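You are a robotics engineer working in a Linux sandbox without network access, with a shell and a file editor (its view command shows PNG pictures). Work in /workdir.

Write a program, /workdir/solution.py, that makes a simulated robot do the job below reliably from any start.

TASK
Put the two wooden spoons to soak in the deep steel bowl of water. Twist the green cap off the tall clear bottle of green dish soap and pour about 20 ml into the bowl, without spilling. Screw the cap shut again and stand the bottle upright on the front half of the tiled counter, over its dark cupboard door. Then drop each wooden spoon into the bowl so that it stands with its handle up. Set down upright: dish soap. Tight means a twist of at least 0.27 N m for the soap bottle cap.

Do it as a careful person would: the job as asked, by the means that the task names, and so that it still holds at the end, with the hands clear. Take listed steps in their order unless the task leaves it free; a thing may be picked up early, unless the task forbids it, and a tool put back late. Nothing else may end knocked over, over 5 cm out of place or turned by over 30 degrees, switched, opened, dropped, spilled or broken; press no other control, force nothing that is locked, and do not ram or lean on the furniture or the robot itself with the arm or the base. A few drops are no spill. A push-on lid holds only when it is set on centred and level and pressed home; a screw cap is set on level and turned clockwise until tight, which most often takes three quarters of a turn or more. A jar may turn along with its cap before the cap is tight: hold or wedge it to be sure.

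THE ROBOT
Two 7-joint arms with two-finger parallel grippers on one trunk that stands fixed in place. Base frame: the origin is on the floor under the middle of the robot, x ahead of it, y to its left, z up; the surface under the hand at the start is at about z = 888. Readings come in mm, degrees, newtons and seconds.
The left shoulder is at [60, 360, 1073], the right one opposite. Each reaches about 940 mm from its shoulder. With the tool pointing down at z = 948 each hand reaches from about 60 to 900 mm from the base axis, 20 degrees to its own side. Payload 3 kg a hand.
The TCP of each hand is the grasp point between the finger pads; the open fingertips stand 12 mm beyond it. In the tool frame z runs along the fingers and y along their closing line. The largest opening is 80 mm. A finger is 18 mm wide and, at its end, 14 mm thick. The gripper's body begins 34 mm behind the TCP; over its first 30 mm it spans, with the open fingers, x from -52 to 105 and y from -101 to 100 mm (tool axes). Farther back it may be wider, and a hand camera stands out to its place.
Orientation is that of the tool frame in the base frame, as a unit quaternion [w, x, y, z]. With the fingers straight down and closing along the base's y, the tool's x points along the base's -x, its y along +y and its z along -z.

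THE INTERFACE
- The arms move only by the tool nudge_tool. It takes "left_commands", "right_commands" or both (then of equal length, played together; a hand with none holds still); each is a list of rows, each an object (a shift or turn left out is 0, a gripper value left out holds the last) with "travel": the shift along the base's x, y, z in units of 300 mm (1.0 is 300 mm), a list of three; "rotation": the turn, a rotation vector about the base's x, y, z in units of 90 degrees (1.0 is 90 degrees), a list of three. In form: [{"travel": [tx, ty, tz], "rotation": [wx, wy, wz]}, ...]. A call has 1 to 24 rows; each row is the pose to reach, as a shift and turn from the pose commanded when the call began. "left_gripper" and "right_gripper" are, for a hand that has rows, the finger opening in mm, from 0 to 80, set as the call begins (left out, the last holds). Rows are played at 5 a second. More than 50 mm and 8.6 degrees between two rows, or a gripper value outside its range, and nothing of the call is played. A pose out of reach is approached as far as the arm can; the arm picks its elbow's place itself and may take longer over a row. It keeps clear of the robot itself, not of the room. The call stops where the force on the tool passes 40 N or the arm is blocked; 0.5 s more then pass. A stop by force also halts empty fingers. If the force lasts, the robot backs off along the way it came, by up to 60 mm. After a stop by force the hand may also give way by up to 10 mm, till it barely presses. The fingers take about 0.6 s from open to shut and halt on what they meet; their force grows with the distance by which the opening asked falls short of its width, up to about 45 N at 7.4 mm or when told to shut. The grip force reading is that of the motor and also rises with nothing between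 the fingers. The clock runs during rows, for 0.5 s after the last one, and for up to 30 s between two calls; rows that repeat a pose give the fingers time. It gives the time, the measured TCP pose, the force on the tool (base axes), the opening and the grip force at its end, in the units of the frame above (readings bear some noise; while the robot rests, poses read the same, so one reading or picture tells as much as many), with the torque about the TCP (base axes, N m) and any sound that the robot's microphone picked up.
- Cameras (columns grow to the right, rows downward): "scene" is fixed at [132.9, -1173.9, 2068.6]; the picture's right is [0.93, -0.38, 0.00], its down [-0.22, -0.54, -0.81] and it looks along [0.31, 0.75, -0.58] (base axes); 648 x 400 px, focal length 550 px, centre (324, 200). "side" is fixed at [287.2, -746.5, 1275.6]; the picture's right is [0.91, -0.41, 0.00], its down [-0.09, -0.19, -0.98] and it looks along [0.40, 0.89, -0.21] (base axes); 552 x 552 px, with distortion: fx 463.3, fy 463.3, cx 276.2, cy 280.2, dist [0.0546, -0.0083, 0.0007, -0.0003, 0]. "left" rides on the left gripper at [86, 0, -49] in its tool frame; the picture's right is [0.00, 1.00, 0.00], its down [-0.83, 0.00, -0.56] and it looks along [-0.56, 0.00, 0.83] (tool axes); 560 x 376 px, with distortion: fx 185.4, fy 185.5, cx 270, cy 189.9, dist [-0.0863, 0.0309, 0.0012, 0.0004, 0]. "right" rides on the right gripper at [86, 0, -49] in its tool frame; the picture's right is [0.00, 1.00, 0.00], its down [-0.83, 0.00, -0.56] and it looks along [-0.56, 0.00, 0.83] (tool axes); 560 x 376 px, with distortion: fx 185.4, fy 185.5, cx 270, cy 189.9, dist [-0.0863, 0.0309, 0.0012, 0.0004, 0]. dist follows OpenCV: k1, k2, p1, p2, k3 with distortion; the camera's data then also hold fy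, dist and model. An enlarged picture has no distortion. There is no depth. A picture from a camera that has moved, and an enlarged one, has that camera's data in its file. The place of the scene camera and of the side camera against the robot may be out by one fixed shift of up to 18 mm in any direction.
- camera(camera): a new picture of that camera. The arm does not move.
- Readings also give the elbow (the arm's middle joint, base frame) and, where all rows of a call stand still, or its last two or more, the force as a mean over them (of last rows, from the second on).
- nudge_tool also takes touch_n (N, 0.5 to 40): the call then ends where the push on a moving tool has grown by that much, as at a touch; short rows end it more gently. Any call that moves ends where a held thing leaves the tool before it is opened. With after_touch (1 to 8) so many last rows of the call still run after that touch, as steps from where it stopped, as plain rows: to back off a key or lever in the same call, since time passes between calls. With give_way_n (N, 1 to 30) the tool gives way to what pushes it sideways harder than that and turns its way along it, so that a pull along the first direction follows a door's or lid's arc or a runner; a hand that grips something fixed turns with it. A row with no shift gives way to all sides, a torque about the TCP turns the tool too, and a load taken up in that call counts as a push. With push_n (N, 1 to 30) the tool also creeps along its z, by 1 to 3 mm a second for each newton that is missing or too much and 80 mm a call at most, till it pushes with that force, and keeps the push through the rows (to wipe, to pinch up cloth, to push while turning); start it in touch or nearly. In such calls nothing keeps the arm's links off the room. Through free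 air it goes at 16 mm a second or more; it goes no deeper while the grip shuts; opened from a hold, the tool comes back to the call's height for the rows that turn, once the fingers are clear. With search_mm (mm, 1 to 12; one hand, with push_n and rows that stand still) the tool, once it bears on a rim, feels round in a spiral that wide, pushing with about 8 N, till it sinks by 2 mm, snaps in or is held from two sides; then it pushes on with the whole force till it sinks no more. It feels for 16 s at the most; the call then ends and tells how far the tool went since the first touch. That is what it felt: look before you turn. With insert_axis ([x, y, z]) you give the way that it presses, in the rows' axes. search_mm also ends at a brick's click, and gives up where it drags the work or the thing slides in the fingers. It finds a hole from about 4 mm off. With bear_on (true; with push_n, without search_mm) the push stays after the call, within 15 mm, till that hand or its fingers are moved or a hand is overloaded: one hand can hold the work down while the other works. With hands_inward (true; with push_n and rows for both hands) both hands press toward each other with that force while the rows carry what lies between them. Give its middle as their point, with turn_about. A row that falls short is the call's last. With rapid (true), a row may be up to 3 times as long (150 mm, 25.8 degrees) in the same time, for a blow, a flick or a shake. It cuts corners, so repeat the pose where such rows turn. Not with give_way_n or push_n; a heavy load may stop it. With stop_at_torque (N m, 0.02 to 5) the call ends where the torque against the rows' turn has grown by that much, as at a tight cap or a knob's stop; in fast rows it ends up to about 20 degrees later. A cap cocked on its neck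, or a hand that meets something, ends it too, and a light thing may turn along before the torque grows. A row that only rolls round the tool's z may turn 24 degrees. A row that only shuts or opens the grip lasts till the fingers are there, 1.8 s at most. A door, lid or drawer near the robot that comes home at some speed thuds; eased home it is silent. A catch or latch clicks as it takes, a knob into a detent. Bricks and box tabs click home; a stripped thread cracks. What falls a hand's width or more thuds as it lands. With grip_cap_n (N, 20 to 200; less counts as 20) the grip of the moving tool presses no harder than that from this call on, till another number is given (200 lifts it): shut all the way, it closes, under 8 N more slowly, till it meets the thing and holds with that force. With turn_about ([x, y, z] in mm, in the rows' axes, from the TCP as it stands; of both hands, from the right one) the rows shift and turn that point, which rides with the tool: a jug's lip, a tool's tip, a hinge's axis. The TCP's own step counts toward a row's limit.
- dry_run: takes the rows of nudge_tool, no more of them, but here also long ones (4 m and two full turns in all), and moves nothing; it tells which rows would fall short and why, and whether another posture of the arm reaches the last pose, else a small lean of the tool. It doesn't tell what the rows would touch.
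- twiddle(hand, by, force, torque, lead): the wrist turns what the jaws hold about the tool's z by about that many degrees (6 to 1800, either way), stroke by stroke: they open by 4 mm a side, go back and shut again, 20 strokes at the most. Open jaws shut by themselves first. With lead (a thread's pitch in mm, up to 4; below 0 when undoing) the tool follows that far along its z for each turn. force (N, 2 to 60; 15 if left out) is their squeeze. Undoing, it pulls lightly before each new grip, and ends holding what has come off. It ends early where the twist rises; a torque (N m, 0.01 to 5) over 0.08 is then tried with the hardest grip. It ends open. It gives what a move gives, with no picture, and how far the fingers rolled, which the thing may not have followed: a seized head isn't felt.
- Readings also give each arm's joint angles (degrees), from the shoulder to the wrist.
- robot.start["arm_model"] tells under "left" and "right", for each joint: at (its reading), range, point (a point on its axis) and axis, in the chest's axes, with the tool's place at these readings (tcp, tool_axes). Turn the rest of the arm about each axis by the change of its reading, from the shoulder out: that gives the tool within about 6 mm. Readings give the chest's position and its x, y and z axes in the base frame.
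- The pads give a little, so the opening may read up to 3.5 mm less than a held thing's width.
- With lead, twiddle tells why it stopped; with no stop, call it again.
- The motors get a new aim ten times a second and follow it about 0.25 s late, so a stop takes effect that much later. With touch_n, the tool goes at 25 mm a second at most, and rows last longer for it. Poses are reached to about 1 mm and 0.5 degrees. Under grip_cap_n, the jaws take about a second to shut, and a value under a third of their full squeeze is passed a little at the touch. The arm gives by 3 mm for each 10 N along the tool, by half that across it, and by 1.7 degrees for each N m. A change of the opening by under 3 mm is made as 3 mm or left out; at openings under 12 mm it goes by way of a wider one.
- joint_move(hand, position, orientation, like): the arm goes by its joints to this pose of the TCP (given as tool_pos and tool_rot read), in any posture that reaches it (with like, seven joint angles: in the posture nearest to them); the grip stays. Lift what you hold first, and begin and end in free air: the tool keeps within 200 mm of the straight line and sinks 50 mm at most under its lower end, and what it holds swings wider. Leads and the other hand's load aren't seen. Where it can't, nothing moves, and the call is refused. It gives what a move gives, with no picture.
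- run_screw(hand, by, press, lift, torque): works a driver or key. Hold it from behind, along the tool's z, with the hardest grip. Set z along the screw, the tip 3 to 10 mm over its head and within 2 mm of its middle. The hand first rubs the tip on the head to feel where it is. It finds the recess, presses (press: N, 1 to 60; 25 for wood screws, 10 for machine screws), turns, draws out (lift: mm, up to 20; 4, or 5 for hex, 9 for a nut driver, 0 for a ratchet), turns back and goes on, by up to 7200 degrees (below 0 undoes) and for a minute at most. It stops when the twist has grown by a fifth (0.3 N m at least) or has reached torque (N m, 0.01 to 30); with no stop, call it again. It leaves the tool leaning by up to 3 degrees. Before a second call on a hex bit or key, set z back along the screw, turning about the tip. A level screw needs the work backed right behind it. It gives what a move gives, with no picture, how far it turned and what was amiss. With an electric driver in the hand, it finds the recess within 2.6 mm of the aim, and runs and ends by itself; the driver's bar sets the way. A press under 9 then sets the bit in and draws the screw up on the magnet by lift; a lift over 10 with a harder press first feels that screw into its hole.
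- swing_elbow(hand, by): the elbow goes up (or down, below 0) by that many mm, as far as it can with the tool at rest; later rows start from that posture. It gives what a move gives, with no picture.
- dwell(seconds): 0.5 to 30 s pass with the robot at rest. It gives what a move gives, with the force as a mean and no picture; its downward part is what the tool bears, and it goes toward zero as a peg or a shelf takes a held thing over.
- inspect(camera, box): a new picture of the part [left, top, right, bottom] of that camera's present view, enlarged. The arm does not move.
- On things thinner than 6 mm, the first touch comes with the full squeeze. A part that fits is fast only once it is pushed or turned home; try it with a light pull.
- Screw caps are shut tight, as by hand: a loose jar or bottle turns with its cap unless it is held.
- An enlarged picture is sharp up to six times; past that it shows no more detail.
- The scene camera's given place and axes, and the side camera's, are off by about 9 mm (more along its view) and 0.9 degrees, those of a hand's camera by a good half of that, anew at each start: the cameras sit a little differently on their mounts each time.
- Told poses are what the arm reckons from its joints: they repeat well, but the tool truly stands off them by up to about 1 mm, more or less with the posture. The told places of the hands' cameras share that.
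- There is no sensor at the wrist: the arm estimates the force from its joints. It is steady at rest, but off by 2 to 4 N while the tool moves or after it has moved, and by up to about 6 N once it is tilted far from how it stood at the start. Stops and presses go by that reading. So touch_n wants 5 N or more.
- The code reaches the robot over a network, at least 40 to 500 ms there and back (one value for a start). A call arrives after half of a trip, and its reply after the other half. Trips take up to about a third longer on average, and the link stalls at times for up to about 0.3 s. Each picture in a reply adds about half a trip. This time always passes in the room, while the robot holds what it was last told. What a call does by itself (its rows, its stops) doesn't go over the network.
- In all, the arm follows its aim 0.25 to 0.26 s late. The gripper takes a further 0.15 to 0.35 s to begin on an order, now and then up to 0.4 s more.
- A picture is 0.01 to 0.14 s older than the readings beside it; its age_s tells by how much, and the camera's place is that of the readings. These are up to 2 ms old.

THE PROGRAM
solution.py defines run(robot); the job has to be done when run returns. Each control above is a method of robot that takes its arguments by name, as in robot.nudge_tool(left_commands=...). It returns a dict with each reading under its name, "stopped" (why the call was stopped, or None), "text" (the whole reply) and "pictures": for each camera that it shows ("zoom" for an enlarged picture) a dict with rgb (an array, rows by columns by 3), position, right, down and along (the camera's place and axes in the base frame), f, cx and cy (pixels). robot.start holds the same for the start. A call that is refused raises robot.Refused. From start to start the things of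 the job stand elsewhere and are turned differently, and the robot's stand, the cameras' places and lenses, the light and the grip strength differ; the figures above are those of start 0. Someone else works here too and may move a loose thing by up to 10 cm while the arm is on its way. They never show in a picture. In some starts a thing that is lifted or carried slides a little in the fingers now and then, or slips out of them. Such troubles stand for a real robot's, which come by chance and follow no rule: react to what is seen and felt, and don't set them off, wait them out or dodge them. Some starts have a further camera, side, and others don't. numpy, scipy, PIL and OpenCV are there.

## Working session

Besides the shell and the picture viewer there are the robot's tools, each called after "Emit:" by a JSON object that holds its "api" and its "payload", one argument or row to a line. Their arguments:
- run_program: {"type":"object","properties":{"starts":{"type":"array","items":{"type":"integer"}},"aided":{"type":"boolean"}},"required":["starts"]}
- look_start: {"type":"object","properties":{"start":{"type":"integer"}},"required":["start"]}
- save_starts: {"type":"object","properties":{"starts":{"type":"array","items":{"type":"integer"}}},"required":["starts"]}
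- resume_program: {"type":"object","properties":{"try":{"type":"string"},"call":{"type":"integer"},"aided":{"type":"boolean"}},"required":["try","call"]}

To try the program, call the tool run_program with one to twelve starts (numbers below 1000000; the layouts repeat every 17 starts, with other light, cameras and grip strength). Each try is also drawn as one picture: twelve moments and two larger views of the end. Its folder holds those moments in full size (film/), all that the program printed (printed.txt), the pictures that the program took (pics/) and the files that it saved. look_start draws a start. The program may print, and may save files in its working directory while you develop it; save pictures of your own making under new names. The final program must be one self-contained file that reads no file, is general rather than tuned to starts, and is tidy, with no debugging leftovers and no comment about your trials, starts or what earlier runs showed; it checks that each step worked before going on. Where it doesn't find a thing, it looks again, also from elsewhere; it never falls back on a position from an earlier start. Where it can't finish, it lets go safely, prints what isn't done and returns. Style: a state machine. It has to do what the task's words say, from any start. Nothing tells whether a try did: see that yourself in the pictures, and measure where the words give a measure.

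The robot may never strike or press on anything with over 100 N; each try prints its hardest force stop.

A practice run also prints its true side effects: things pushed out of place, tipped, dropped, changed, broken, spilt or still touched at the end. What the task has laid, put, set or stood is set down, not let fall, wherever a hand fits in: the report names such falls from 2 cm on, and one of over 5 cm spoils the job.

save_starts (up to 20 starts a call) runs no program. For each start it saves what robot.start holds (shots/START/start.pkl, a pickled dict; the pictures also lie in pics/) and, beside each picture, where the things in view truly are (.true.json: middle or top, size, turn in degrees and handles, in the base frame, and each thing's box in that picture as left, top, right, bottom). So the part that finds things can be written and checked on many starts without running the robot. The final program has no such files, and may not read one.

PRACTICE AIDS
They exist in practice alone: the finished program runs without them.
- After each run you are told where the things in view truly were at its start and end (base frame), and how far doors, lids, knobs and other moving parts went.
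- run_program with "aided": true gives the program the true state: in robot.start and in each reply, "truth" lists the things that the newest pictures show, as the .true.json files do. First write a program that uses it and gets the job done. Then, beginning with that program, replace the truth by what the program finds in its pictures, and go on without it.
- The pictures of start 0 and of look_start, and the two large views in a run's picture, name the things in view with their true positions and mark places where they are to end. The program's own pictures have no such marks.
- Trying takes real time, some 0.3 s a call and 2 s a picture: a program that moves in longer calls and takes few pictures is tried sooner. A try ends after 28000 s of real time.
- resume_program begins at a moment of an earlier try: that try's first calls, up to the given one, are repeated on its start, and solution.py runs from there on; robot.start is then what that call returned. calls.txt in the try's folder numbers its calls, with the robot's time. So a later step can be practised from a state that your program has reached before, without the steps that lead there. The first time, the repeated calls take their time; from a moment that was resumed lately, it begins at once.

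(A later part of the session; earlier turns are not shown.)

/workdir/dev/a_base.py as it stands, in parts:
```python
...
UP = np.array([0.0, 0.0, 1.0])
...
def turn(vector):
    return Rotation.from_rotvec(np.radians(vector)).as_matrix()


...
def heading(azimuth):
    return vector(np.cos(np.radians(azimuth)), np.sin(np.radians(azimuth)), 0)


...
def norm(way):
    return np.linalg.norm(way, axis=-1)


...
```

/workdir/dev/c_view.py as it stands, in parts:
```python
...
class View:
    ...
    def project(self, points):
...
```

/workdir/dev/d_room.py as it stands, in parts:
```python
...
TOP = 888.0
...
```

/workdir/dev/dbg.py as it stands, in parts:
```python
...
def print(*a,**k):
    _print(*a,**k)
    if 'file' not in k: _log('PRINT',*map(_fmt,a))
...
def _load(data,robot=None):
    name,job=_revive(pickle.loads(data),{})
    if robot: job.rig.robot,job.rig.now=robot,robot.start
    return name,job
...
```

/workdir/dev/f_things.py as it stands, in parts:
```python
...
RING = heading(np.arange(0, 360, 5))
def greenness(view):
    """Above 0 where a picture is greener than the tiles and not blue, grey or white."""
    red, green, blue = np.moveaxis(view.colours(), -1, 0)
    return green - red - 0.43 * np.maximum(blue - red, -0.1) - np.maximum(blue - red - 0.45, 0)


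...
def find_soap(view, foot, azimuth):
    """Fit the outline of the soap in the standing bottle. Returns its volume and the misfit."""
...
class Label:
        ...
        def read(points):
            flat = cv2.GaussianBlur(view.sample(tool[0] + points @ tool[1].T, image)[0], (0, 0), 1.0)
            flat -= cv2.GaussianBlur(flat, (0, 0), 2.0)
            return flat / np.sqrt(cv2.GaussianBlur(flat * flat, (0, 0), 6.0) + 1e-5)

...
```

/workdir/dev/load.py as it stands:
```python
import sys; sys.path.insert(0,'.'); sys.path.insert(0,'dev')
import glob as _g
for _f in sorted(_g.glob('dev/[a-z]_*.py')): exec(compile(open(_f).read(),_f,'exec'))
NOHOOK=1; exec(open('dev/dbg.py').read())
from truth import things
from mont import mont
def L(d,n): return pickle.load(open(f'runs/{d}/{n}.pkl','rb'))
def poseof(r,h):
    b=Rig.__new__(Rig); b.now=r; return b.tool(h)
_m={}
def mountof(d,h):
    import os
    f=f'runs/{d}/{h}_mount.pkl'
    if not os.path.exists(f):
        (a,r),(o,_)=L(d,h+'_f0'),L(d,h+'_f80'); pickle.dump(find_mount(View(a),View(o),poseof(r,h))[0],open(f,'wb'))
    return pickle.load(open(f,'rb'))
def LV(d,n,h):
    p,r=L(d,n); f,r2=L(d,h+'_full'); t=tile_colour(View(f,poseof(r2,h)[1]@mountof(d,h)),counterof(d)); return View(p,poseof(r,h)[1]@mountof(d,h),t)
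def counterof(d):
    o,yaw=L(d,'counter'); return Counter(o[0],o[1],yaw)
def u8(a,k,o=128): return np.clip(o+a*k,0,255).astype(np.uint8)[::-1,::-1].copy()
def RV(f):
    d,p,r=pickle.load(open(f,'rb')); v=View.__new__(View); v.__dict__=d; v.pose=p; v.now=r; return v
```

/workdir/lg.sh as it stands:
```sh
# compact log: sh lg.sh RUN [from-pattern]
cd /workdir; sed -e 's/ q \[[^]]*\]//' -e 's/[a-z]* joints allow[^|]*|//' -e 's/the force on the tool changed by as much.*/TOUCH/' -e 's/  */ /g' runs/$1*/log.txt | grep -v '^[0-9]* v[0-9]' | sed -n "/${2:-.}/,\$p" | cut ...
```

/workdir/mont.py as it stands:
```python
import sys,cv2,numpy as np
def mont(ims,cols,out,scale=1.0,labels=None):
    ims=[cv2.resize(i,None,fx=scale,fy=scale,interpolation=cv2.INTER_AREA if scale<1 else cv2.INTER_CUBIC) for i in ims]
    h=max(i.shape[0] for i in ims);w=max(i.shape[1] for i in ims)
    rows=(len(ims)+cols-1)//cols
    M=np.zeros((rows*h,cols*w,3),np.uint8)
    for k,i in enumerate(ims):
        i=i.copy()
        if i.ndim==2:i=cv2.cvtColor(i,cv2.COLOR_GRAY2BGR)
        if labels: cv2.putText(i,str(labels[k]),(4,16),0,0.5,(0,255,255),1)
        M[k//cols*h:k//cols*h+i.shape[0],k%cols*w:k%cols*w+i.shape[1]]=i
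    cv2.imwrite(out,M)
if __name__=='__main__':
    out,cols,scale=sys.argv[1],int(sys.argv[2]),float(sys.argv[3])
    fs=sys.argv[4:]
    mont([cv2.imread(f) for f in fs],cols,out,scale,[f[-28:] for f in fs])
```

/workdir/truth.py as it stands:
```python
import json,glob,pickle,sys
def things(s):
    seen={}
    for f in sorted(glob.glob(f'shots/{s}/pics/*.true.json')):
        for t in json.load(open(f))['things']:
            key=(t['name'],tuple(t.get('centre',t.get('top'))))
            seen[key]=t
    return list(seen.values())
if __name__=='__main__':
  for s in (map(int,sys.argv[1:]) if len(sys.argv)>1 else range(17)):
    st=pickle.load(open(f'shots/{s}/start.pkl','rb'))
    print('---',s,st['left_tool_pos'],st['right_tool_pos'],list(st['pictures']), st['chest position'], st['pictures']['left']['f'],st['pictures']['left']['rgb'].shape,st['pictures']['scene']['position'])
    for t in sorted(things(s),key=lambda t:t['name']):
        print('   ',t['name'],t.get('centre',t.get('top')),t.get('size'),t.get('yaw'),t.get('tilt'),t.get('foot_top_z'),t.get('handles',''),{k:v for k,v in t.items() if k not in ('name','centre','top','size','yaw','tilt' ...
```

```bash
cd /workdir && sh lg.sh 025_start4 "===== choose_spoon" 190 | grep -v "find_foot\|find_bowl" | tail -32; echo; sh lg.sh 025_start6 "===== choose_spoon" 230 | grep -v "find_foot\|find_bowl" | tail -52
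```

```text
 find_again (Spoon[922.9 125.4 894. ] az -6 p -0 m 1.00, 0.71) 0.3s
162 t354 nudge l [937.5 123.8 927.7 173.7 -45.2] F [1.3 2. 0.5] w 45.2 
163 t356 nudge l {'touch_n': 8} [937.5 123.9 904.9 174.3 -44.9] F [2.5 1. 4.6] w 45.2 
164 t358 nudge l {'left_gripper': 0.0} [937.5 123.9 904.7 174.3 -44.6] F [1. 1. 5.3] w 10.4 
 truth ('spoon', ([919, 124, 896], -3, 5))
165 t360 nudge l [936.8 124.3 955.1 174.2 -45.1] F [1.5 1.6 0.8] w 10.0 
 truth ('spoon', ([919, 125, 946], -4, 5))
166 t364 nudge l [626.9 24.2 957.7 270.8 -45.4] F [ 0.9 1.2 -0.6] w 10.0 
 truth ('spoon', ([628, 6, 948], 92, 5))
167 t367 nudge l {'touch_n': 6} [627.1 24.7 905.6 270.8 -45. ] F [1.3 0.9 0.3] w 10.0 stopped in row 8 (left hand): TOUCH
 truth ('spoon', ([628, 7, 897], 92, 4))
168 t369 nudge l {'left_gripper': 40.0} [626.9 24.7 905.7 270.8 -45. ] F [1.2 1.5 0.7] w 40.0 
 truth ('spoon', ([625, 7, 896], 92, 13))
169 t371 nudge l [627.2 -39.5 969.4 270.8 -44.9] F [1.5 1.4 0. ] w 40.0 
===== survey 169
170 t375 nudge r [ 664. -149.6 1238.3 0. 0.2] F [1.4 0.1 0.2] w 49.6 
PRINT survey: no free way for the left hand
===== survey 170
171 t377 nudge r [ 709. -104. 1238.7 -0.1 0.1] F [0.4 1.1 0.7] w 49.6 
PRINT survey: no free way for the left hand
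===== survey 171
172 t379 nudge r [ 629.5 -194.9 1262.3 -0.1 -0.1] F [0.1 0.5 1.2] w 49.6 
PRINT survey: no free way for the left hand
===== survey 172
173 t381 nudge r [ 704.7 -189.3 1267.6 0.5 -0.2] F [0.7 0.8 2.8] w 49.6 
PRINT survey: no free way for the left hand
===== survey 173
174 t383 nudge r [ 664. -149.2 1238.7 -0.2 0.1] F [2.5 0.3 1.2] w 49.6 
PRINT survey: no free way for the left hand
===== park_hands 174
PRINT park hands: no free way for the left hand
PRINT Not done: standing both spoons in the bowl

152 t338 nudge l {'touch_n': 6} [337.7 -70.1 900.4 282.3 0. ] F [ 0.2 -1.7 1.2] w 30.0 stops so far: 1, the hardest at 40 N | stopped in row 9 (left hand): TOUCH
153 t340 nudge l {'left_gripper': 70.0} [337.7 -70.1 900.4 282.3 0. ] F [ 0.5 -1.9 1. ] w 70.0 stops so far: 1, the hardest at 40 N
154 t342 nudge l [337.8 -70. 990.3 282.3 0. ] F [ 0.9 -1.7 -1.4] w 70.0 stops so far: 1, the hardest at 40 N
===== survey 154
155 t345 nudge r [ 375.9 -245.4 1237.7 0.1 -0.1] F [-0.8 -2.2 -0.4] w 79.9 stops so far: 1, the hardest at 40 N
156 t349 nudge l [ 375.3 64.3 1238.2 360.1 -0.2] F [-0.3 -2.2 -2.2] w 70.0 stops so far: 1, the hardest at 40 N
 find_standing () 0.5s
 find_spoons (Spoon[ 368. -203.8 894. ] az -78 p -0 m 0.76, Spoon[777.1 -49.1 894. ] az -77 p -0 m 0.51) 1.5s
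===== choose_spoon 163
164 t358 nudge l [ 304.5 400.6 1299.7 359.9 0.3] F [ 1. -0.4 -0.9] w 70.0 stops so far: 1, the hardest at 40 N
165 t360 nudge r [ 304.4 -450.4 1300. -0.2 0.1] F [ 0.7 0. -0.9] w 79.9 stops so far: 1, the hardest at 40 N
 plan_spoons state=soak_spoon hand=left spoon=Spoon[ 368. -203.8 894. ] az -78 p -0 m 0.76 merit=0.95 back=275 flip=1 rake=0 side=315 gap=20 8.7s
===== soak_spoon 165
166 t374 nudge l {'left_gripper': 45.0} [ 342. -81.4 1009.9 282.1 -0.1] F [ 1.1 -1.1 -0.7] w 44.9 stops so far: 1, the hardest at 40 N
 find_again (Spoon[ 365.5 -200.2 894. ] az -78 p -0 m 1.00, 0.63) 0.1s
168 t376 nudge l [339.2 -77. 925.1 282.1 0.3] F [ 1.4 -1.9 -0.2] w 44.9 stops so far: 1, the hardest at 40 N
169 t378 nudge l {'touch_n': 8} [338.9 -78. 900.4 282.1 -0.3] F [ 1.3 -0.8 1.3] w 44.9 stops so far: 1, the hardest at 40 N | stopped in row 7 (left hand): TOUCH
170 t380 nudge l {'left_gripper': 0.0} [338.8 -78. 900.4 282.1 -0.3] F [ 1. -0.9 1. ] w 11.2 stops so far: 1, the hardest at 40 N
 truth ('spoon', ([365, -207, 896], -78, 1))
171 t382 nudge l [339. -77.4 960. 282.1 0. ] F [ 1.7 -0.8 -2.3] w 11.2 stops so far: 1, the hardest at 40 N
 truth ('spoon', ([366, -206, 956], -78, 1))
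172 t387 nudge l [ 492.8 -220.6 1155.1 190.7 -33. ] F [-2.2 -1.3 -2.9] w 11.6 stops so far: 1, the hardest at 40 N
 truth ('spoon', ([387, -240, 1080], -169, 33))
173 t390 nudge l [ 612.9 -329.2 1206.8 119. -59.3] F [-0.2 -2.1 -0.8] w 11.6 stops so far: 1, the hardest at 40 N
 truth ('spoon', ([584, -275, 1090], 119, 60))
174 t398 nudge l {'touch_n': 8} [ 612.2 -330.1 1040.3 118.8 -58.8] F [ 0.6 -1.5 1.1] w 11.6 stops so far: 1, the hardest at 40 N
 truth ('spoon', ([582, -275, 925], 119, 60))
175 t400 nudge l {'touch_n': 6} [ 611.4 -330.2 1012.5 118.8 -58.8] F [ 0.8 -2.8 3.6] w 11.6 stops so far: 1, the hardest at 40 N
 truth ('spoon', ([581, -274, 898], 119, 59))
176 t402 nudge l {'left_gripper': 50.0} [ 611.9 -330. 1011.2 118.9 -58.9] F [ 2.1 -1.8 -0.2] w 49.8 stops so far: 1, the hardest at 40 N
 truth ('spoon', ([541, -281, 878], 104, 49))
177 t404 nudge l [ 582.9 -277.4 1047.5 118.9 -58.9] F [ 0.4 -2.4 -0.2] w 49.8 stops so far: 1, the hardest at 40 N
 truth ('spoon', ([528, -286, 875], 95, 50))
===== survey 177
178 t407 nudge r [ 376. -245.8 1238. -0.2 0.1] F [-1.7 -0.6 -1.4] w 79.9 stops so far: 1, the hardest at 40 N
 truth ('spoon', ([536, -285, 873], 98, 46))
PRINT survey: no free way for the left hand
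===== survey 178
179 t409 nudge r [ 422. -200.8 1237.8 0.3 0. ] F [-1.2 1. -2.1] w 79.9 stops so far: 1, the hardest at 40 N
PRINT survey: no free way for the left hand
===== survey 179
180 t411 nudge r [ 341.1 -290.7 1263.2 0.3 0. ] F [-0.3 -0.3 -2.7] w 79.9 stops so far: 1, the hardest at 40 N
PRINT survey: no free way for the left hand
===== survey 180
181 t413 nudge r [ 416.5 -285.4 1268.2 -0.2 0. ] F [-2. -0.6 -1.6] w 79.9 stops so far: 1, the hardest at 40 N
PRINT survey: no free way for the left hand
===== survey 181
182 t415 nudge r [ 375.9 -245.6 1237.7 -0.2 0. ] F [ 0.5 0.6 -1.8] w 79.9 stops so far: 1, the hardest at 40 N
PRINT survey: no free way for the left hand
===== park_hands 182
PRINT park hands: no free way for the left hand
PRINT Not done: standing both spoons in the bowl
```

```bash
cd /workdir && ls runs/025_start*/v*sink_view* | tr '\n' ' '; cat > /tmp/s.py <<'EOF'
exec(open('dev/load.py').read())
import glob
ims=[]
for f in ['025_start0/v151','025_start0/v175',sorted(glob.glob('runs/025_start0/v*sink_view*'))[-1][5:20],'025_start3/v173',sorted(glob.glob('runs/025_start3/v*sink_view*'))[-1][5:20],sorted(glob.glob('runs/025_start0/v*sink_view*'))[1][5:20]]:
    v=RV(glob.glob('runs/'+f+'*')[0]); ims.append(cv2.resize(v.rgb[...,::-1],(520,int(520*v.rgb.shape[0]/v.rgb.shape[1])))); print(f,v.rgb.shape)
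H=max(i.shape[0] for i in ims); ims=[np.pad(i,((0,H-i.shape[0]),(0,0),(0,0))) for i in ims]
cv2.imwrite('v/st.png',np.vstack([np.hstack(ims[:3]),np.hstack(ims[3:])]))
EOF
python3 /tmp/s.py
```

```text
runs/025_start0/v021_r_sink_view.pkl runs/025_start0/v071_r_sink_view.pkl runs/025_start0/v109_r_sink_view.pkl runs/025_start0/v128_r_sink_view.pkl runs/025_start0/v151_r_sink_view.pkl runs/025_start0/v175_r_sink_view.pkl runs/025_start0/v198_r_sink_view.pkl runs/025_start3/v021_r_sink_view.pkl runs/025_start3/v069_r_sink_view.pkl runs/025_start3/v108_r_sink_view.pkl runs/025_start3/v126_r_sink_view.pkl runs/025_start3/v150_r_sink_view.pkl runs/025_start3/v173_r_sink_view.pkl runs/025_start3/v195_r_sink_view.pkl runs/025_start3/v220_r_sink_view.pkl runs/025_start3/v231_r_sink_view.pkl runs/025_start3/v242_r_sink_view.pkl runs/025_start3/v251_r_sink_view.pkl runs/025_start3/v262_r_sink_view.pkl runs/025_start4/v021_r_sink_view.pkl runs/025_start4/v071_r_sink_view.pkl runs/025_start4/v109_r_sink_view.pkl runs/025_start4/v130_r_sink_view.pkl runs/025_start4/v152_r_sink_view.pkl runs/025_start6/v021_r_sink_view.pkl runs/025_start6/v070_r_sink_view.pkl runs/025_start6/v092_r_sink_view.pkl runs/025_start6/v135_r_sink_view.pkl runs/025_start6/v159_r_sink_view.pkl 025_start0/v151 (375, 560, 3)
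025_start0/v175 (375, 560, 3)
025_start0/v198 (375, 560, 3)
025_start3/v173 (375, 560, 3)
025_start3/v262 (375, 560, 3)
025_start0/v071 (375, 560, 3)
```

View /workdir/v/st.png

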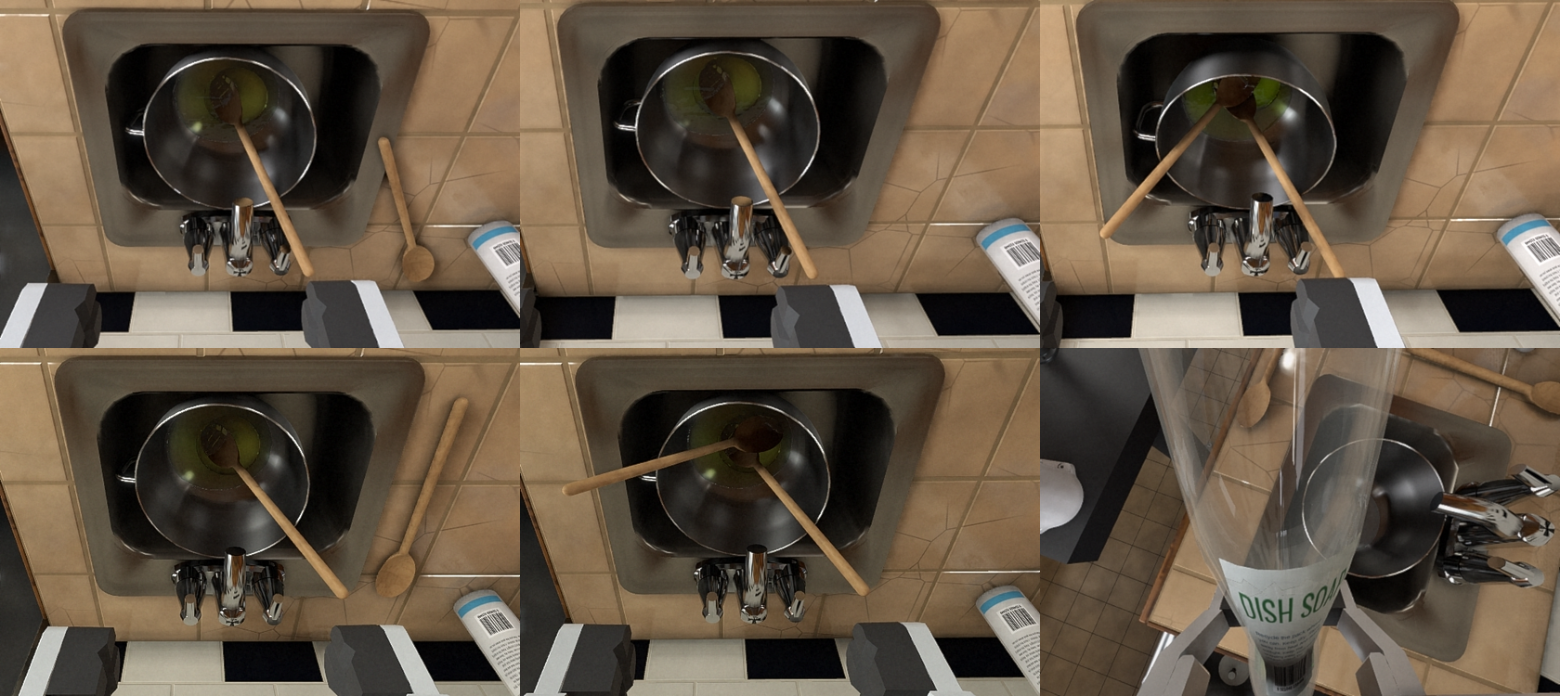

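```bash
cd /workdir && sh lg.sh 025_start3 "^211 " 190 | grep "find_st\|find_sp\|truth\|PRINT"; for s in 0 3 4 6; do echo == $s; sh lg.sh 025_start$s . 150 | grep "find_soap\|plan_work\|label\|find_bowl" | head -24 | cut -c1-80; done; sh lg.sh 025_start6 "===== choose_spoon" 200 | head -24
```

```text
 truth ('spoon', ([807, -74, 889], -118, 58)) ('spoon', ([752, -187, 881], 86, 57))
 find_standing (Spoon[ 753.8 -208.6 883.4] az 71 p 54 m 0.92) 0.4s
 find_spoons (Spoon[ 748.9 -208.6 894. ] az -73 p -0 m 0.36) 0.8s
PRINT choose spoon: no hand can get at a spoon
 find_standing (Spoon[ 751.5 -203.5 881. ] az 74 p 51 m 0.92) 0.5s
 find_spoons (Spoon[ 749.3 -207.9 894. ] az -77 p -0 m 0.36) 1.0s
PRINT choose spoon: no hand can get at a spoon
 find_standing (Spoon[ 754.1 -209.2 883.1] az 62 p 53 m 0.92) 0.6s
 find_spoons () 1.2s
PRINT choose spoon: a spoon is not to be seen
 find_standing (Spoon[ 752.4 -212.5 887.8] az 71 p 57 m 0.92) 0.5s
 find_spoons (Spoon[ 744.5 -190.9 894. ] az -76 p -0 m 0.36) 1.3s
PRINT choose spoon: no hand can get at a spoon
 find_standing (Spoon[ 754. -208.6 883.1] az 71 p 53 m 0.92) 0.5s
 find_spoons () 1.3s
PRINT choose spoon: a spoon is not to be seen
PRINT Not done: standing both spoons in the bowl
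== 0
 find_bowl (Bowl[ 732.1 -184.7 910. ][ 7.3 -1.2], 0.77) 0.5s
 plan_work ([655. 244.6 888. ], 80) 2.3s
 find_soap (60.99, 0.41) 0.1s
 find_soap (60.95, 0.40) 0.1s
 find_soap (62.03, 0.39) 0.0s
 find_bowl (Bowl[ 730.4 -179.1 907.9][ 8.2 -1.6], 0.64) 0.4s
 label ([ 0. -0.3 0.4], -0.26, 0.91) 0.2s
 label ([-0. 0.1 0.1], -0.18, 0.98) 0.1s
 label ([-0.1 -0.2 -0.2], -0.11, 0.98) 0.3s
 find_soap (42.44, 0.39) 0.0s
 find_bowl (Bowl[ 725.7 -184.5 909.1][ 7. -3.9], 0.80) 0.3s
 find_bowl (Bowl[ 725.5 -184.5 909.7][ 7.1 -3.8], 0.80) 0.4s
 find_bowl (Bowl[ 727. -184.6 909.3][ 7.2 -3.6], 0.81) 0.4s
 find_bowl (Bowl[ 725.4 -185.7 909.6][ 7.5 -3.6], 0.80) 0.4s
 find_bowl (Bowl[ 751.2 -186.2 911.8][ 6.1 -1.1], 0.57) 0.3s
== 3
 find_bowl (Bowl[ 782. -130. 910.7][ 7.9 -1.2], 0.77) 0.5s
 plan_work ([645.4 320.5 888. ], 80) 2.2s
 find_soap (61.00, 0.40) 0.0s
 find_soap (60.98, 0.39) 0.0s
 find_soap (61.62, 0.42) 0.0s
 find_bowl (Bowl[ 782.8 -128.1 910.7][ 8.1 -2.6], 0.58) 0.4s
 label ([-0.3 -0.4 0.3], -0.19, 0.84) 0.3s
 label ([-0.1 -0. -0.8], 0.02, 0.97) 2.5s
 label ([-0.3 -0.3 -0.3], 0.10, 0.97) 0.2s
 find_soap (42.86, 0.39) 0.0s
 find_bowl (Bowl[ 775.7 -130.1 910.1][ 7.8 -4. ], 0.78) 0.4s
 find_bowl (Bowl[ 775.7 -130.1 909.9][ 7.9 -4.1], 0.78) 0.4s
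 find_bowl (Bowl[ 775.5 -130.1 910.3][ 7.9 -4.1], 0.78) 0.4s
 find_bowl (Bowl[ 775.4 -130.2 909.9][ 7.8 -4.1], 0.78) 0.4s
 find_bowl (Bowl[ 775.6 -130.2 909.5][ 7.8 -4.3], 0.79) 0.4s
 find_bowl (Bowl[ 775.6 -130. 909.6][ 7.7 -4.3], 0.78) 0.3s
 find_bowl (Bowl[ 775.8 -129.6 910.3][ 7.5 -4.2], 0.72) 0.4s
 find_bowl (Bowl[ 774.3 -130.8 910.3][ 8.1 -4.2], 0.77) 0.4s
 find_bowl (Bowl[ 775.3 -131. 910.8][ 7.8 -4. ], 0.79) 0.4s
 find_bowl (Bowl[ 775.7 -130.1 909.5][ 7.8 -4.5], 0.77) 0.4s
== 4
 find_bowl (Bowl[ 829.1 -128.2 909.9][ 8. -0.9], 0.78) 0.5s
 plan_work ([646.5 300.3 888. ], 70) 1.3s
 find_soap (61.94, 0.41) 0.0s
 find_soap (62.43, 0.37) 0.1s
 find_soap (62.74, 0.37) 0.0s
 find_bowl (Bowl[ 833. -126.6 911.9][ 8.5 -2.2], 0.61) 0.4s
 label ([ 0.1 0.4 -0. ], -0.24, 0.79) 0.1s
 label ([ 0.2 -0.2 -0. ], 0.02, 0.97) 0.3s
 label ([0.3 0.2 0.5], -0.00, 0.98) 0.2s
 find_soap (42.07, 0.44) 0.1s
 find_bowl (Bowl[ 822.4 -128.3 909.8][ 7.6 -3.3], 0.82) 0.4s
 find_bowl (Bowl[ 822.1 -128.2 910. ][ 7.8 -3.2], 0.84) 0.3s
 find_bowl (Bowl[ 822.5 -128.4 909.5][ 7.5 -3.5], 0.85) 0.4s
== 6
 find_bowl (Bowl[ 536.9 -227.1 912.7][ 8.3 -1.9], 0.78) 0.3s
 plan_work ([504.6 224.8 888. ], 80) 3.4s
 find_soap (64.93, 0.42) 0.0s
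 find_soap (67.32, 0.42) 0.1s
 find_soap (68.76, 0.40) 0.0s
 find_bowl (Bowl[ 533.5 -230.5 908.4][ 8.2 -2.9], 0.68) 0.4s
 label ([-1.8 0.3 1.4], -1.71, 0.85) 2.0s
 label ([-1.7 0.5 1.7], -1.79, 0.88) 0.2s
 label ([-3. 0.2 4. ], -0.08, 0.91) 2.7s
 label ([-2.9 0.2 3.8], -0.20, 0.92) 0.2s
 label ([-3.1 0.6 3.3], -0.10, 0.93) 0.3s
 label ([ 1.7 -0.1 1.1], 0.21, 0.85) 2.5s
 find_soap (49.90, 0.42) 0.1s
 find_bowl (Bowl[ 526.5 -229.4 908.5][ 7.3 -5.7], 0.71) 0.4s
 label ([-3. 0.1 3.5], 1.15, 0.70) 1.9s
 label ([-2.4 0.1 3.4], 1.05, 0.72) 0.2s
 label ([-4.1 0.4 3.3], 1.31, 0.89) 2.6s
 label ([-3.9 0.3 3.6], 1.32, 0.89) 0.2s
 label ([ 0. 0.3 -0. ], 0.03, 0.97) 0.1s
 find_soap (48.47, 0.45) 0.1s
 find_bowl (Bowl[ 530.2 -227.4 912. ][ 8.2 -4.4], 0.80) 0.4s
 find_bowl (Bowl[ 530.8 -227.1 911.1][ 8.1 -4.8], 0.80) 0.4s
===== choose_spoon 139
140 t293 nudge l [ 305.4 400.2 1300.2 359.8 -0.1] F [-0.2 -1.5 -1. ] w 70.0 
141 t295 nudge r [ 305.2 -450.4 1300.2 -0.2 0.2] F [ 1. 1.2 -1.8] w 79.9 
 plan_spoons state=soak_spoon hand=left spoon=Spoon[ 367.9 -203.5 894. ] az -78 p -0 m 0.76 merit=1.00 back=275 flip=1 rake=0 side=330 gap=20 9.3s
===== soak_spoon 141
142 t309 nudge l {'left_gripper': 45.0} [ 342. -81.3 1009.5 281.9 -0.1] F [-0.4 0.3 -2. ] w 44.9 
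 find_again (Spoon[ 363.8 -192.8 894. ] az -78 p -0 m 1.00, 0.64) 0.2s
144 t312 nudge l [337.1 -70.1 925.5 282.3 0.1] F [-0.2 -1.1 0.8] w 44.9 
145 t314 nudge l {'touch_n': 8} [337.4 -69.9 900.3 281.9 0.2] F [-1.7 -1.9 4.5] w 44.9 
146 t315 nudge l {'left_gripper': 0.0} [337.5 -70.3 901. 281.8 0.1] F [-0.6 -0.2 3.5] w 11.6 stops so far: 1, the hardest at 40 N | stopped in row 1 (left hand): the force on the tool passed its limit
 truth ('spoon', ([365, -207, 896], -78, 3))
147 t317 nudge l [337.7 -70. 959.6 282.3 0.3] F [ 0.3 -1. -1.1] w 30.0 stops so far: 1, the hardest at 40 N
 truth ('spoon', ([365, -207, 896], -78, 0))
148 t322 nudge l [ 511.4 -211.7 1160.8 194.3 -35.7] F [-0.9 -0.8 -2. ] w 30.0 stops so far: 1, the hardest at 40 N
149 t325 nudge l [ 631.9 -304. 1211.9 132.4 -60.9] F [ 0.2 -3.9 0.2] w 30.0 stops so far: 1, the hardest at 40 N
PRINT soak spoon: the spoon is not in the fingers
===== free_hands 149
150 t330 nudge l [ 427.4 -146.5 1127.1 237.3 -18.1] F [ 1.6 -1.7 -1.1] w 30.0 stops so far: 1, the hardest at 40 N
151 t334 nudge l [337.2 -70.6 959.7 281.9 -0.2] F [ 1.8 -2. -0.5] w 30.0 stops so far: 1, the hardest at 40 N
152 t338 nudge l {'touch_n': 6} [337.7 -70.1 900.4 282.3 0. ] F [ 0.2 -1.7 1.2] w 30.0 stops so far: 1, the hardest at 40 N | stopped in row 9 (left hand): TOUCH
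153 t340 nudge l {'left_gripper': 70.0} [337.7 -70.1 900.4 282.3 0. ] F [ 0.5 -1.9 1. ] w 70.0 stops so far: 1, the hardest at 40 N
154 t342 nudge l [337.8 -70. 990.3 282.3 0. ] F [ 0.9 -1.7 -1.4] w 70.0 stops so far: 1, the hardest at 40 N
===== survey 154
155 t345 nudge r [ 375.9 -245.4 1237.7 0.1 -0.1] F [-0.8 -2.2 -0.4] w 79.9 stops so far: 1, the hardest at 40 N
```

```bash
cd /workdir && sh lg.sh 025_start6 "===== open_bottle" 200 | sed -n '1,105p' | cut -c1-150; cat > /tmp/s.py <<'EOF'
exec(open('dev/load.py').read())
import glob
ims=[]
for f in sorted(glob.glob('runs/025_start6/v*read_level*'))+sorted(glob.glob('runs/025_start4/v*read_level*')):
    v=RV(f); ims.append(cv2.resize(v.rgb[...,::-1],(390,int(390*v.rgb.shape[0]/v.rgb.shape[1])))); print(f,v.rgb.shape)
H=max(i.shape[0] for i in ims); ims=[np.pad(i,((0,H-i.shape[0]),(0,0),(0,0))) for i in ims]
ims+= [ims[0]*0]*(-len(ims)%4)
cv2.imwrite('v/st.png',np.vstack([np.hstack(ims[i:i+4]) for i in range(0,len(ims),4)]))
EOF
python3 /tmp/s.py
```

```text
===== open_bottle 49
50 t80 nudge l [ 504. 224.8 1224.4 -44.9 -0. ] F [ 0.2 -3.2 0.5] w 69.6 
 truth ('bottle', ([504, 225, 1019], 82, 0))
 find_cap ([502.6 224.8 888. ], 0.90) 0.0s
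52 t82 nudge l {'left_gripper': 70.0} [ 502.4 225.2 1180.8 -44.9 -0.2] F [ 2.2 -1. -0.1] w 69.6 
53 t84 nudge l {'touch_n': 8} [ 502.4 224.2 1149.8 -45.2 0.3] F [ 0.3 -0.1 0.4] w 69.6 
 truth ('le cap', ([503, 225, 1148], 82, 0))
54 t86 nudge l {'left_gripper': 0.0} [ 502.6 224.4 1150. -45.3 0.3] F [-0.3 -0.6 0.1] w 30.4 
 truth ('bottle', ([503, 225, 1019], 82, 0))
55 t110 twidd l {'by': -720, 'force': 45, 'torque': 1.0, 'lead': -3.3} [ 502.7 226. 1158.1 84.6 0.1] F [-0.3 -1.3 -2.1] w 30.4 fingers rolled: -310.0 
 truth ('bottle', ([504, 225, 1019], 82, 0)) ('le cap', ([503, 226, 1156], 31, 1))
57 t112 nudge l {'touch_n': 9} [ 502.5 225.9 1178.3 84.6 0.2] F [ 0.2 -2.1 -2.2] w 30.4 
 truth ('le cap', ([503, 226, 1177], 31, 0))
58 t117 nudge l [ 390.6 262. 1070.9 -18. 3.7] F [-0.3 -0.4 0.3] w 30.4 
 truth ('le cap', ([391, 262, 1069], -71, 3))
===== gauge_soap 58
59 t118 nudge l [ 390.5 262. 1071.1 -18.7 4.2] F [-0.1 -1.1 0.4] w 30.4 
 truth ('le cap', ([391, 262, 1069], -72, 4))
60 t120 dwell r {'seconds': 1.5} [501.9 216.2 988.5 -98.3 -90.2] F [-3. -0.1 0. ] w 38.6 
 find_soap (64.93, 0.42) 0.0s
62 t122 nudge l [ 391.1 261.8 1090.5 -18.7 3.8] F [ 1.8 -1.6 -2.6] w 30.4 
 truth ('le cap', ([391, 262, 1089], -72, 3))
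63 t124 dwell r {'seconds': 1.5} [501.9 216.2 988.5 -98.3 -90.1] F [-2.6 -0.6 0.9] w 38.6 
 find_soap (67.32, 0.42) 0.1s
65 t126 nudge l [ 391.1 262.6 1111.6 -18.4 4.1] F [ 0.7 -0.1 -2.3] w 30.4 
 truth ('le cap', ([391, 262, 1110], -72, 4))
66 t128 dwell r {'seconds': 1.5} [501.9 216.1 988.5 -98.3 -90.2] F [-3.5 -1.1 -1.1] w 38.6 
 find_soap (68.76, 0.40) 0.0s
===== pour 67
68 t134 nudge r [ 449.6 -289.7 1060.5 -70. -48.4] F [ 0.5 -1.3 -1.3] w 38.3 
 truth ('bottle', ([441, -264, 1076], 110, 40))
69 t135 nudge r [ 449.2 -339.3 1054.4 -69.9 -40.1] F [-1.2 -0.5 -1.7] w 38.3 
 truth ('bottle', ([440, -312, 1066], 110, 48))
 truth ('bottle', ([440, -312, 1065], 110, 48))
 find_bowl (Bowl[ 533.5 -230.5 908.4][ 8.2 -2.9], 0.68) 0.4s
71 t139 nudge r [ 582.4 -394. 1003.6 -69.8 -10.1] F [-3. 1.1 -2.5] w 38.3 
 truth ('bottle', ([572, -366, 999], 109, 78)) ('le cap', ([391, 263, 1110], -71, 4))
 label ([-1.8 0.3 1.4], -1.71, 0.85) 2.0s
73 t142 nudge r [ 582.4 -392.7 1006.6 -70.5 -8.2] F [-0.9 -0.7 -2.3] w 38.3 
 truth ('bottle', ([572, -364, 1001], 111, 80))
 label ([-1.7 0.5 1.7], -1.79, 0.88) 0.2s
75 t147 nudge r [ 582.3 -393.1 1006.6 -69.7 -8.5] F [ 1.5 1.1 -3.8] w 38.3 
 truth ('bottle', ([572, -365, 1001], 110, 80)) ('r bowl', ([537, -238, 835], -90, 8)) ('le cap', ([391, 262, 1110], -71, 4))
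===== bring_back 75
76 t152 nudge r [ 482.3 69.8 1054.7 -87.2 -80.5] F [-3.1 -1. -0.7] w 38.0 
 truth ('bottle', ([482, 87, 1080], 93, 10)) ('r bowl', ([537, -238, 835], -89, 8))
77 t154 nudge r [ 503. 214.5 1015.1 -98.6 -87.8] F [-3.9 -0.2 -1. ] w 38.0 
 truth ('bottle', ([506, 229, 1042], 81, 2)) ('r bowl', ([536, -238, 835], -89, 8)) ('le cap', ([391, 263, 1110], -71, 4))
 label ([-3. 0.2 4. ], -0.08, 0.91) 2.7s
79 t158 nudge r [ 502.4 212.2 1015.6 -98.5 -90.2] F [-2.1 -0.6 -0.7] w 38.0 
 truth ('bottle', ([505, 225, 1043], 81, 0)) ('r bowl', ([536, -238, 835], -88, 8))
 truth ('bottle', ([504, 225, 1043], 81, 0)) ('r bowl', ([536, -238, 835], -88, 9))
 label ([-2.9 0.2 3.8], -0.20, 0.92) 0.2s
81 t162 nudge r {'touch_n': 6} [501.7 213.5 991.7 -98.7 -89.9] F [-2.7 -2.1 3.9] w 38.0 
 truth ('bottle', ([504, 226, 1019], 81, 0)) ('r bowl', ([535, -238, 835], -88, 9)) ('le cap', ([391, 262, 1110], -71, 4))
 label ([-3.1 0.6 3.3], -0.10, 0.93) 0.3s
83 t165 nudge r {'right_gripper': 50.0} [501.7 213.5 991.7 -98.6 -90. ] F [-2.7 -1.2 -0.1] w 50.2 
 truth ('le cap', ([391, 263, 1110], -71, 4))
84 t166 nudge r [502.9 216. 985.7 -98.6 -90. ] F [-5.5 -1.8 -1.2] w 50.2 
85 t168 nudge r {'right_gripper': 0.0} [503.2 216.1 985.9 -98.2 -90.1] F [-3.3 -0.2 0.4] w 38.9 
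 truth ('bottle', ([505, 226, 1019], 81, 0))
 label ([ 1.7 -0.1 1.1], 0.21, 0.85) 2.5s
===== gauge_soap 86
87 t172 nudge l [ 391.2 262.2 1070.6 -18.4 4.2] F [ 0.5 -1.3 -0.1] w 30.4 
 truth ('le cap', ([391, 262, 1069], -71, 4))
88 t175 dwell r {'seconds': 1.5} [503.2 216.1 985.9 -98.1 -90. ] F [-3.4 -0.1 0.2] w 38.9 
 find_soap (49.90, 0.42) 0.1s
===== pour 89
90 t180 nudge r [ 426.8 -297.2 1060.2 -80.3 -48.6] F [-2. 1. -0.2] w 38.3 
 truth ('bottle', ([422, -269, 1072], 100, 43))
91 t182 nudge r [ 423.7 -348.7 1054.3 -80. -40.4] F [-1.2 0. -2.6] w 38.3 
 truth ('bottle', ([419, -319, 1062], 100, 51))
 truth ('bottle', ([419, -319, 1061], 100, 51))
 find_bowl (Bowl[ 526.5 -229.4 908.5][ 7.3 -5.7], 0.71) 0.4s
93 t185 nudge r [ 553.7 -403.4 1004.9 -79.5 -10.3] F [-1.5 -1.1 -2.4] w 38.3 
 truth ('bottle', ([549, -374, 996], 98, 81))
 truth ('bottle', ([548, -375, 996], 98, 81))
 label ([-3. 0.1 3.5], 1.15, 0.70) 1.9s
95 t188 nudge r [ 552.6 -401.1 1007.5 -80.1 -10.6] F [ 1.1 -0.7 -2.8] w 38.3 
 truth ('bottle', ([547, -372, 999], 100, 81))
 label ([-2.4 0.1 3.4], 1.05, 0.72) 0.2s
97 t192 nudge r [ 552.5 -400.3 1009. -79.8 -11.3] F [-2.2 2.8 -2.7] w 38.3 
 truth ('bottle', ([547, -371, 1000], 97, 84))
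===== bring_back 97
98 t197 nudge r [ 477.1 66.2 1054.6 -91.2 -83.2] F [-3.6 -1.5 0.8] w 38.3 
 truth ('bottle', ([478, 83, 1080], 89, 8))
99 t199 nudge r [ 501.7 213.3 1014.7 -98.4 -91.2] F [-2.2 -0.7 -1.1] w 38.3 
 truth ('bottle', ([504, 226, 1042], 82, 0))
 label ([-4.1 0.4 3.3], 1.31, 0.89) 2.6s
101 t205 nudge r {'touch_n': 6} [502.6 212.9 991.9 -98.4 -91.3] F [-5.7 -2.9 1.5] w 38.3 
 truth ('bottle', ([505, 226, 1019], 82, 0))
 label ([-3.9 0.3 3.6], 1.32, 0.89) 0.2s
103 t207 nudge r {'right_gripper': 50.0} [502.6 212.9 990.9 -98.4 -91.3] F [-3.4 -0.1 1.1] w 50.2 
104 t209 nudge r [502.8 216.5 988.8 -98.4 -90. ] F [-3.8 -2.7 -0.1] w 50.2 
105 t211 nudge r {'right_gripper': 0.0} [502.9 216.5 988.7 -98.4 -90.2] F [-2.9 -2. -1.4] w 38.6 
 label ([ 0. 0.3 -0. ], 0.03, 0.97) 0.1s
===== gauge_soap 106
107 t213 nudge l [ 390.8 261.9 1070.6 -18.4 4.2] F [ 1. -2. -1.2] w 30.4 
108 t215 dwell r {'seconds': 1.5} [502.9 216.5 988.7 -98.4 -90. ] F [-3. -2.2 -1.1] w 38.6 
 find_soap (48.47, 0.45) 0.1s
===== close_bottle 109
110 t220 nudge l [ 504.4 224.6 1210.2 84.4 -0.1] F [-2. -0.3 -1.6] w 30.4 
 truth ('bottle', ([504, 226, 1019], 82, 0)) ('le cap', ([505, 224, 1208], 31, 1))
111 t222 nudge l [ 503.8 226.7 1169.1 84.9 -0.2] F [ 0.9 -2. 0.3] w 30.4 
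 truth ('bottle', ([505, 226, 1019], 82, 0)) ('le cap', ([504, 226, 1167], 32, 1))
runs/025_start6/v061_l_read_level.pkl (375, 560, 3)
runs/025_start6/v064_l_read_level.pkl (375, 560, 3)
runs/025_start6/v067_l_read_level.pkl (375, 560, 3)
runs/025_start6/v089_l_read_level.pkl (375, 560, 3)
runs/025_start6/v109_l_read_level.pkl (375, 560, 3)
runs/025_start4/v062_l_read_level.pkl (375, 560, 3)
runs/025_start4/v065_l_read_level.pkl (375, 560, 3)
runs/025_start4/v068_l_read_level.pkl (375, 560, 3)
runs/025_start4/v082_l_read_level.pkl (375, 560, 3)
```

View /workdir/v/st.png

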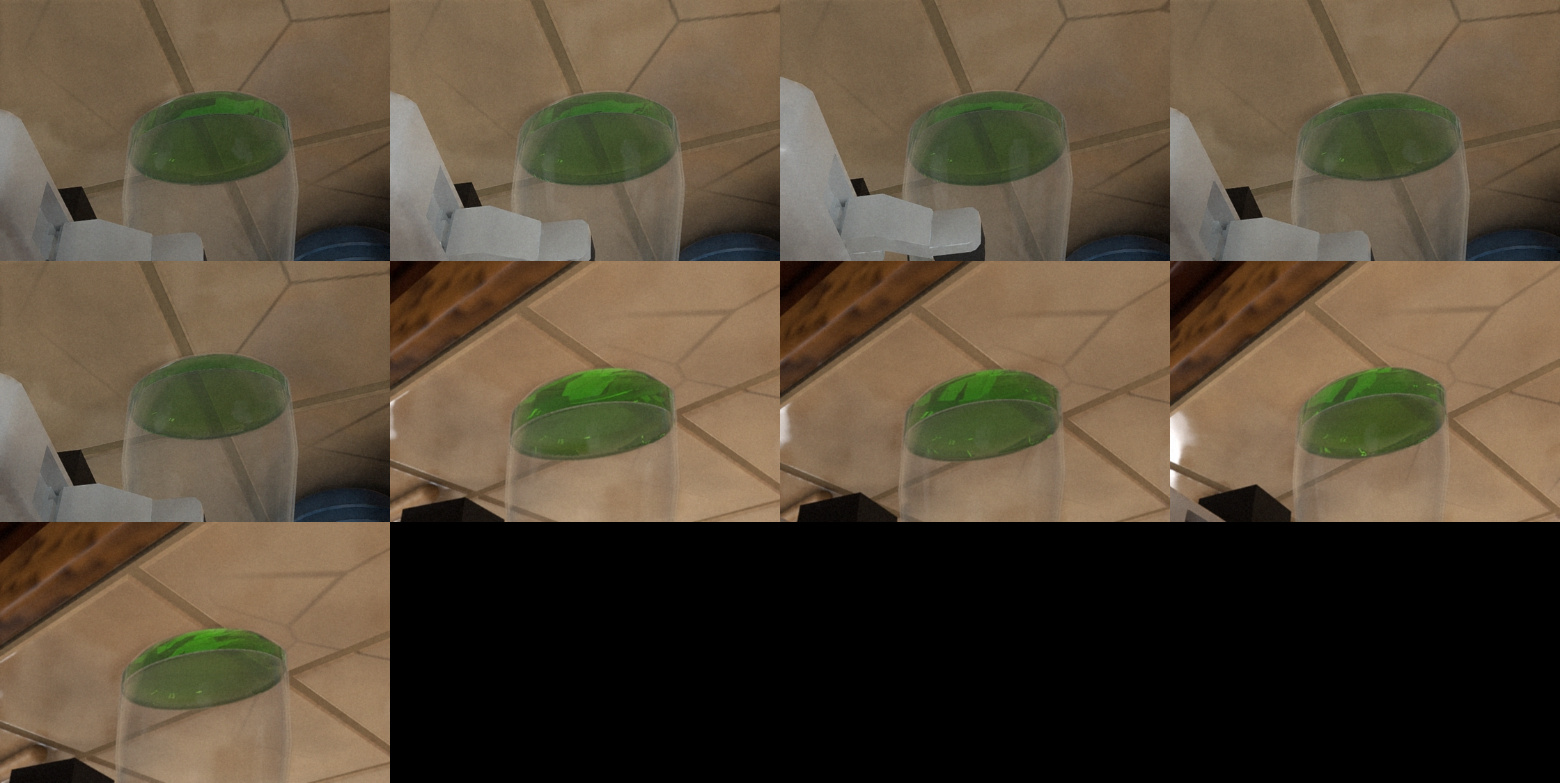

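```bash
cd /workdir && cat > dev/t6.py <<'EOF'
exec(open('dev/load.py').read())
import glob,re,os
data=[]
for d in sorted(glob.glob('runs/02[3-9]_start*')+glob.glob('runs/03*_start*')):
    fs=sorted(glob.glob(d+'/v*read_level*'))
    if not fs: continue
    st=[f for f in sorted(glob.glob(d+'/state_*.pkl')) if _load(open(f,'rb').read())[0] in('pour','gauge_soap')]
    if not st: continue
    job=_load(open(st[0],'rb').read())[1]; foot,az=job.work
    lastn=-9; 
    for f in fs:
        v=RV(f); n=int(re.search(r'/v(\d+)',f)[1])
        green=cv2.GaussianBlur(greenness(v),(0,0),1.0); green-=np.median(green)
        labels,count=ndimage.label(ndimage.binary_opening(green>0.07,iterations=3)); soap=labels==1+np.argmax(np.bincount(labels.ravel())[1:])
        ways=RING[:,:2].T; seen=(np.argwhere(soap)[:,::-1]@ways).max(0)
        grp=(data[-1]['grp'] if n-lastn<=3 else len({x['grp'] for x in data})); lastn=n
        V,m=find_soap(v,foot,az); v.rgb=None
        el=np.degrees(np.arctan2(v.eye[2]-TOP-10,norm((v.eye-foot)[:2])))
        if V>30: data.append(dict(f=f,v=v,foot=foot,az=az,seen=seen,grp=grp,V=V,m=m,el=el))
gs=sorted({x['grp'] for x in data})
for x in data: x['grp']=gs.index(x['grp'])
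ways=RING[:,:2].T
def res(x,shape,level,p):
    a0,a1,a2,b0,b1,b2,z1,e=shape; ahead,up,size,twist=p
    R=np.sign(RING)*abs(RING)**(2/e); T=turn([0,0,x['az']+twist]).T
    H=[1.2,z1,25]
    pts=np.concatenate([(R*[np.interp(z,H,[a0,a1,a2]),np.interp(z,H,[b0,b1,b2]),0])@T+z*UP for z in (1.2,min(level,z1),level)])
    o=x['v'].project(x['foot']+size*pts+ahead*heading(x['az'])+up*UP)
    return np.r_[((o@ways).max(0)-x['seen'])*norm(x['v'].eye-x['foot'])/x['v'].lens[0,0],0.1*twist,(size-1)*30]
G=len(gs); N=len(data)
def allres(z): return np.concatenate([res(x,z[:8],z[8+x['grp']],z[8+G+4*i:12+G+4*i]) for i,x in enumerate(data)])
if __name__=='__main__':
    z0=np.r_[32,39.5,39.7,19.5,24.1,24.2,10,2,[20]*G,[0,0,1,0]*N]
    from scipy.sparse import lil_matrix
    S=lil_matrix((74*N,len(z0)))
    for i,x in enumerate(data): S[74*i:74*i+74,:8]=1; S[74*i:74*i+74,8+x['grp']]=1; S[74*i:74*i+74,8+G+4*i:12+G+4*i]=1
    f=optimize.least_squares(allres,z0,loss='soft_l1',f_scale=0.3,jac_sparsity=S,x_scale='jac',max_nfev=60)
    np.set_printoptions(precision=2)
    print(f.x[:8],abs(f.fun).mean())
    for i,x in enumerate(data):
        g=optimize.least_squares(lambda q:res(x,f.x[:8],q[0],q[1:]),[15,0,0,1,0],loss='soft_l1',f_scale=0.3)
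        print(x['f'][5:21],x['grp'],'el %.0f oldV %.1f m %.2f | level %.2f own %.2f'%(x['el'],x['V'],x['m'],f.x[8+x['grp']],g.x[0]),g.x[1:],'%.2f'%abs(g.fun).mean())
EOF
python3 dev/t6.py
```

```text
[31.86 38.89 36.92 20.48 24.81 20.55  8.38  2.06] 0.15960939290784867
023_start0/v056_ 0 el 30 oldV 60.7 m 0.39 | level 22.03 own 22.03 [ 0.01 -1.79  1.   -2.3 ] 0.11
023_start0/v068_ 1 el 30 oldV 58.1 m 0.44 | level 21.18 own 21.18 [ 0.12 -1.14  1.   -1.82] 0.12
023_start0/v080_ 2 el 30 oldV 44.1 m 0.41 | level 16.55 own 16.55 [-0.41 -1.55  0.99 -1.41] 0.16
023_start0/v092_ 3 el 30 oldV 31.4 m 0.40 | level 12.02 own 12.02 [ 0.2  -1.24  0.98 -1.66] 0.20
023_start2/v056_ 4 el 31 oldV 60.4 m 0.40 | level 21.87 own 21.87 [-1.14 -2.08  1.01 -0.15] 0.13
023_start2/v074_ 5 el 31 oldV 57.3 m 0.44 | level 20.86 own 20.86 [-1.11 -2.3   1.01 -3.25] 0.12
023_start2/v090_ 6 el 31 oldV 43.6 m 0.41 | level 16.25 own 16.25 [-0.74 -2.55  1.   -0.44] 0.15
023_start2/v106_ 7 el 31 oldV 30.7 m 0.44 | level -3.68 own 11.69 [ 0.81 -2.52  1.   -0.01] 0.23
025_start0/v062_ 8 el 30 oldV 61.0 m 0.41 | level 22.32 own 22.06 [ 0.   -1.81  1.   -1.63] 0.11
025_start0/v065_ 8 el 33 oldV 61.0 m 0.40 | level 22.32 own 22.32 [ 0.11 -1.45  1.   -1.66] 0.12
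025_start0/v068_ 8 el 37 oldV 62.0 m 0.39 | level 22.32 own 22.67 [ 0.8  -1.15  0.99 -1.61] 0.11
025_start0/v082_ 9 el 30 oldV 42.4 m 0.39 | level 16.00 own 16.00 [-0.61 -1.73  0.99 -1.19] 0.16
025_start3/v060_ 10 el 30 oldV 61.0 m 0.40 | level 22.41 own 22.24 [-0.26 -0.47  1.   -0.79] 0.10
025_start3/v063_ 10 el 34 oldV 61.0 m 0.39 | level 22.41 own 22.40 [-0.13  0.11  1.   -0.89] 0.13
025_start3/v066_ 10 el 37 oldV 61.6 m 0.42 | level 22.41 own 22.68 [ 0.14  0.43  1.   -0.88] 0.13
025_start3/v080_ 11 el 30 oldV 42.9 m 0.39 | level 16.13 own 16.13 [ 0.11  0.    0.99 -0.48] 0.14
025_start4/v062_ 12 el 31 oldV 61.9 m 0.41 | level 23.10 own 22.86 [ 1.29 -2.2   0.99 -2.22] 0.16
025_start4/v065_ 12 el 35 oldV 62.4 m 0.37 | level 23.10 own 23.06 [ 1.22 -1.74  1.   -2.42] 0.21
025_start4/v068_ 12 el 39 oldV 62.7 m 0.37 | level 23.10 own 23.47 [ 0.97 -1.77  1.   -2.32] 0.22
025_start4/v082_ 13 el 31 oldV 42.1 m 0.44 | level 15.73 own 15.73 [ 1.58 -2.6   0.99 -1.26] 0.19
025_start6/v061_ 14 el 45 oldV 64.9 m 0.42 | level 23.69 own 23.06 [-0.81 -3.12  1.01 -0.53] 0.12
025_start6/v064_ 14 el 48 oldV 67.3 m 0.42 | level 23.69 own 23.92 [-1.32 -3.27  1.01 -0.37] 0.10
025_start6/v067_ 14 el 50 oldV 68.8 m 0.40 | level 23.69 own 24.26 [-0.88 -3.03  1.01 -0.43] 0.11
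025_start6/v089_ 15 el 45 oldV 49.9 m 0.42 | level 17.84 own 17.84 [ 0.24 -2.63  1.   -0.16] 0.16
025_start6/v109_ 16 el 45 oldV 48.5 m 0.45 | level 17.40 own 17.40 [-0.27 -2.65  1.   -0.05] 0.18
```

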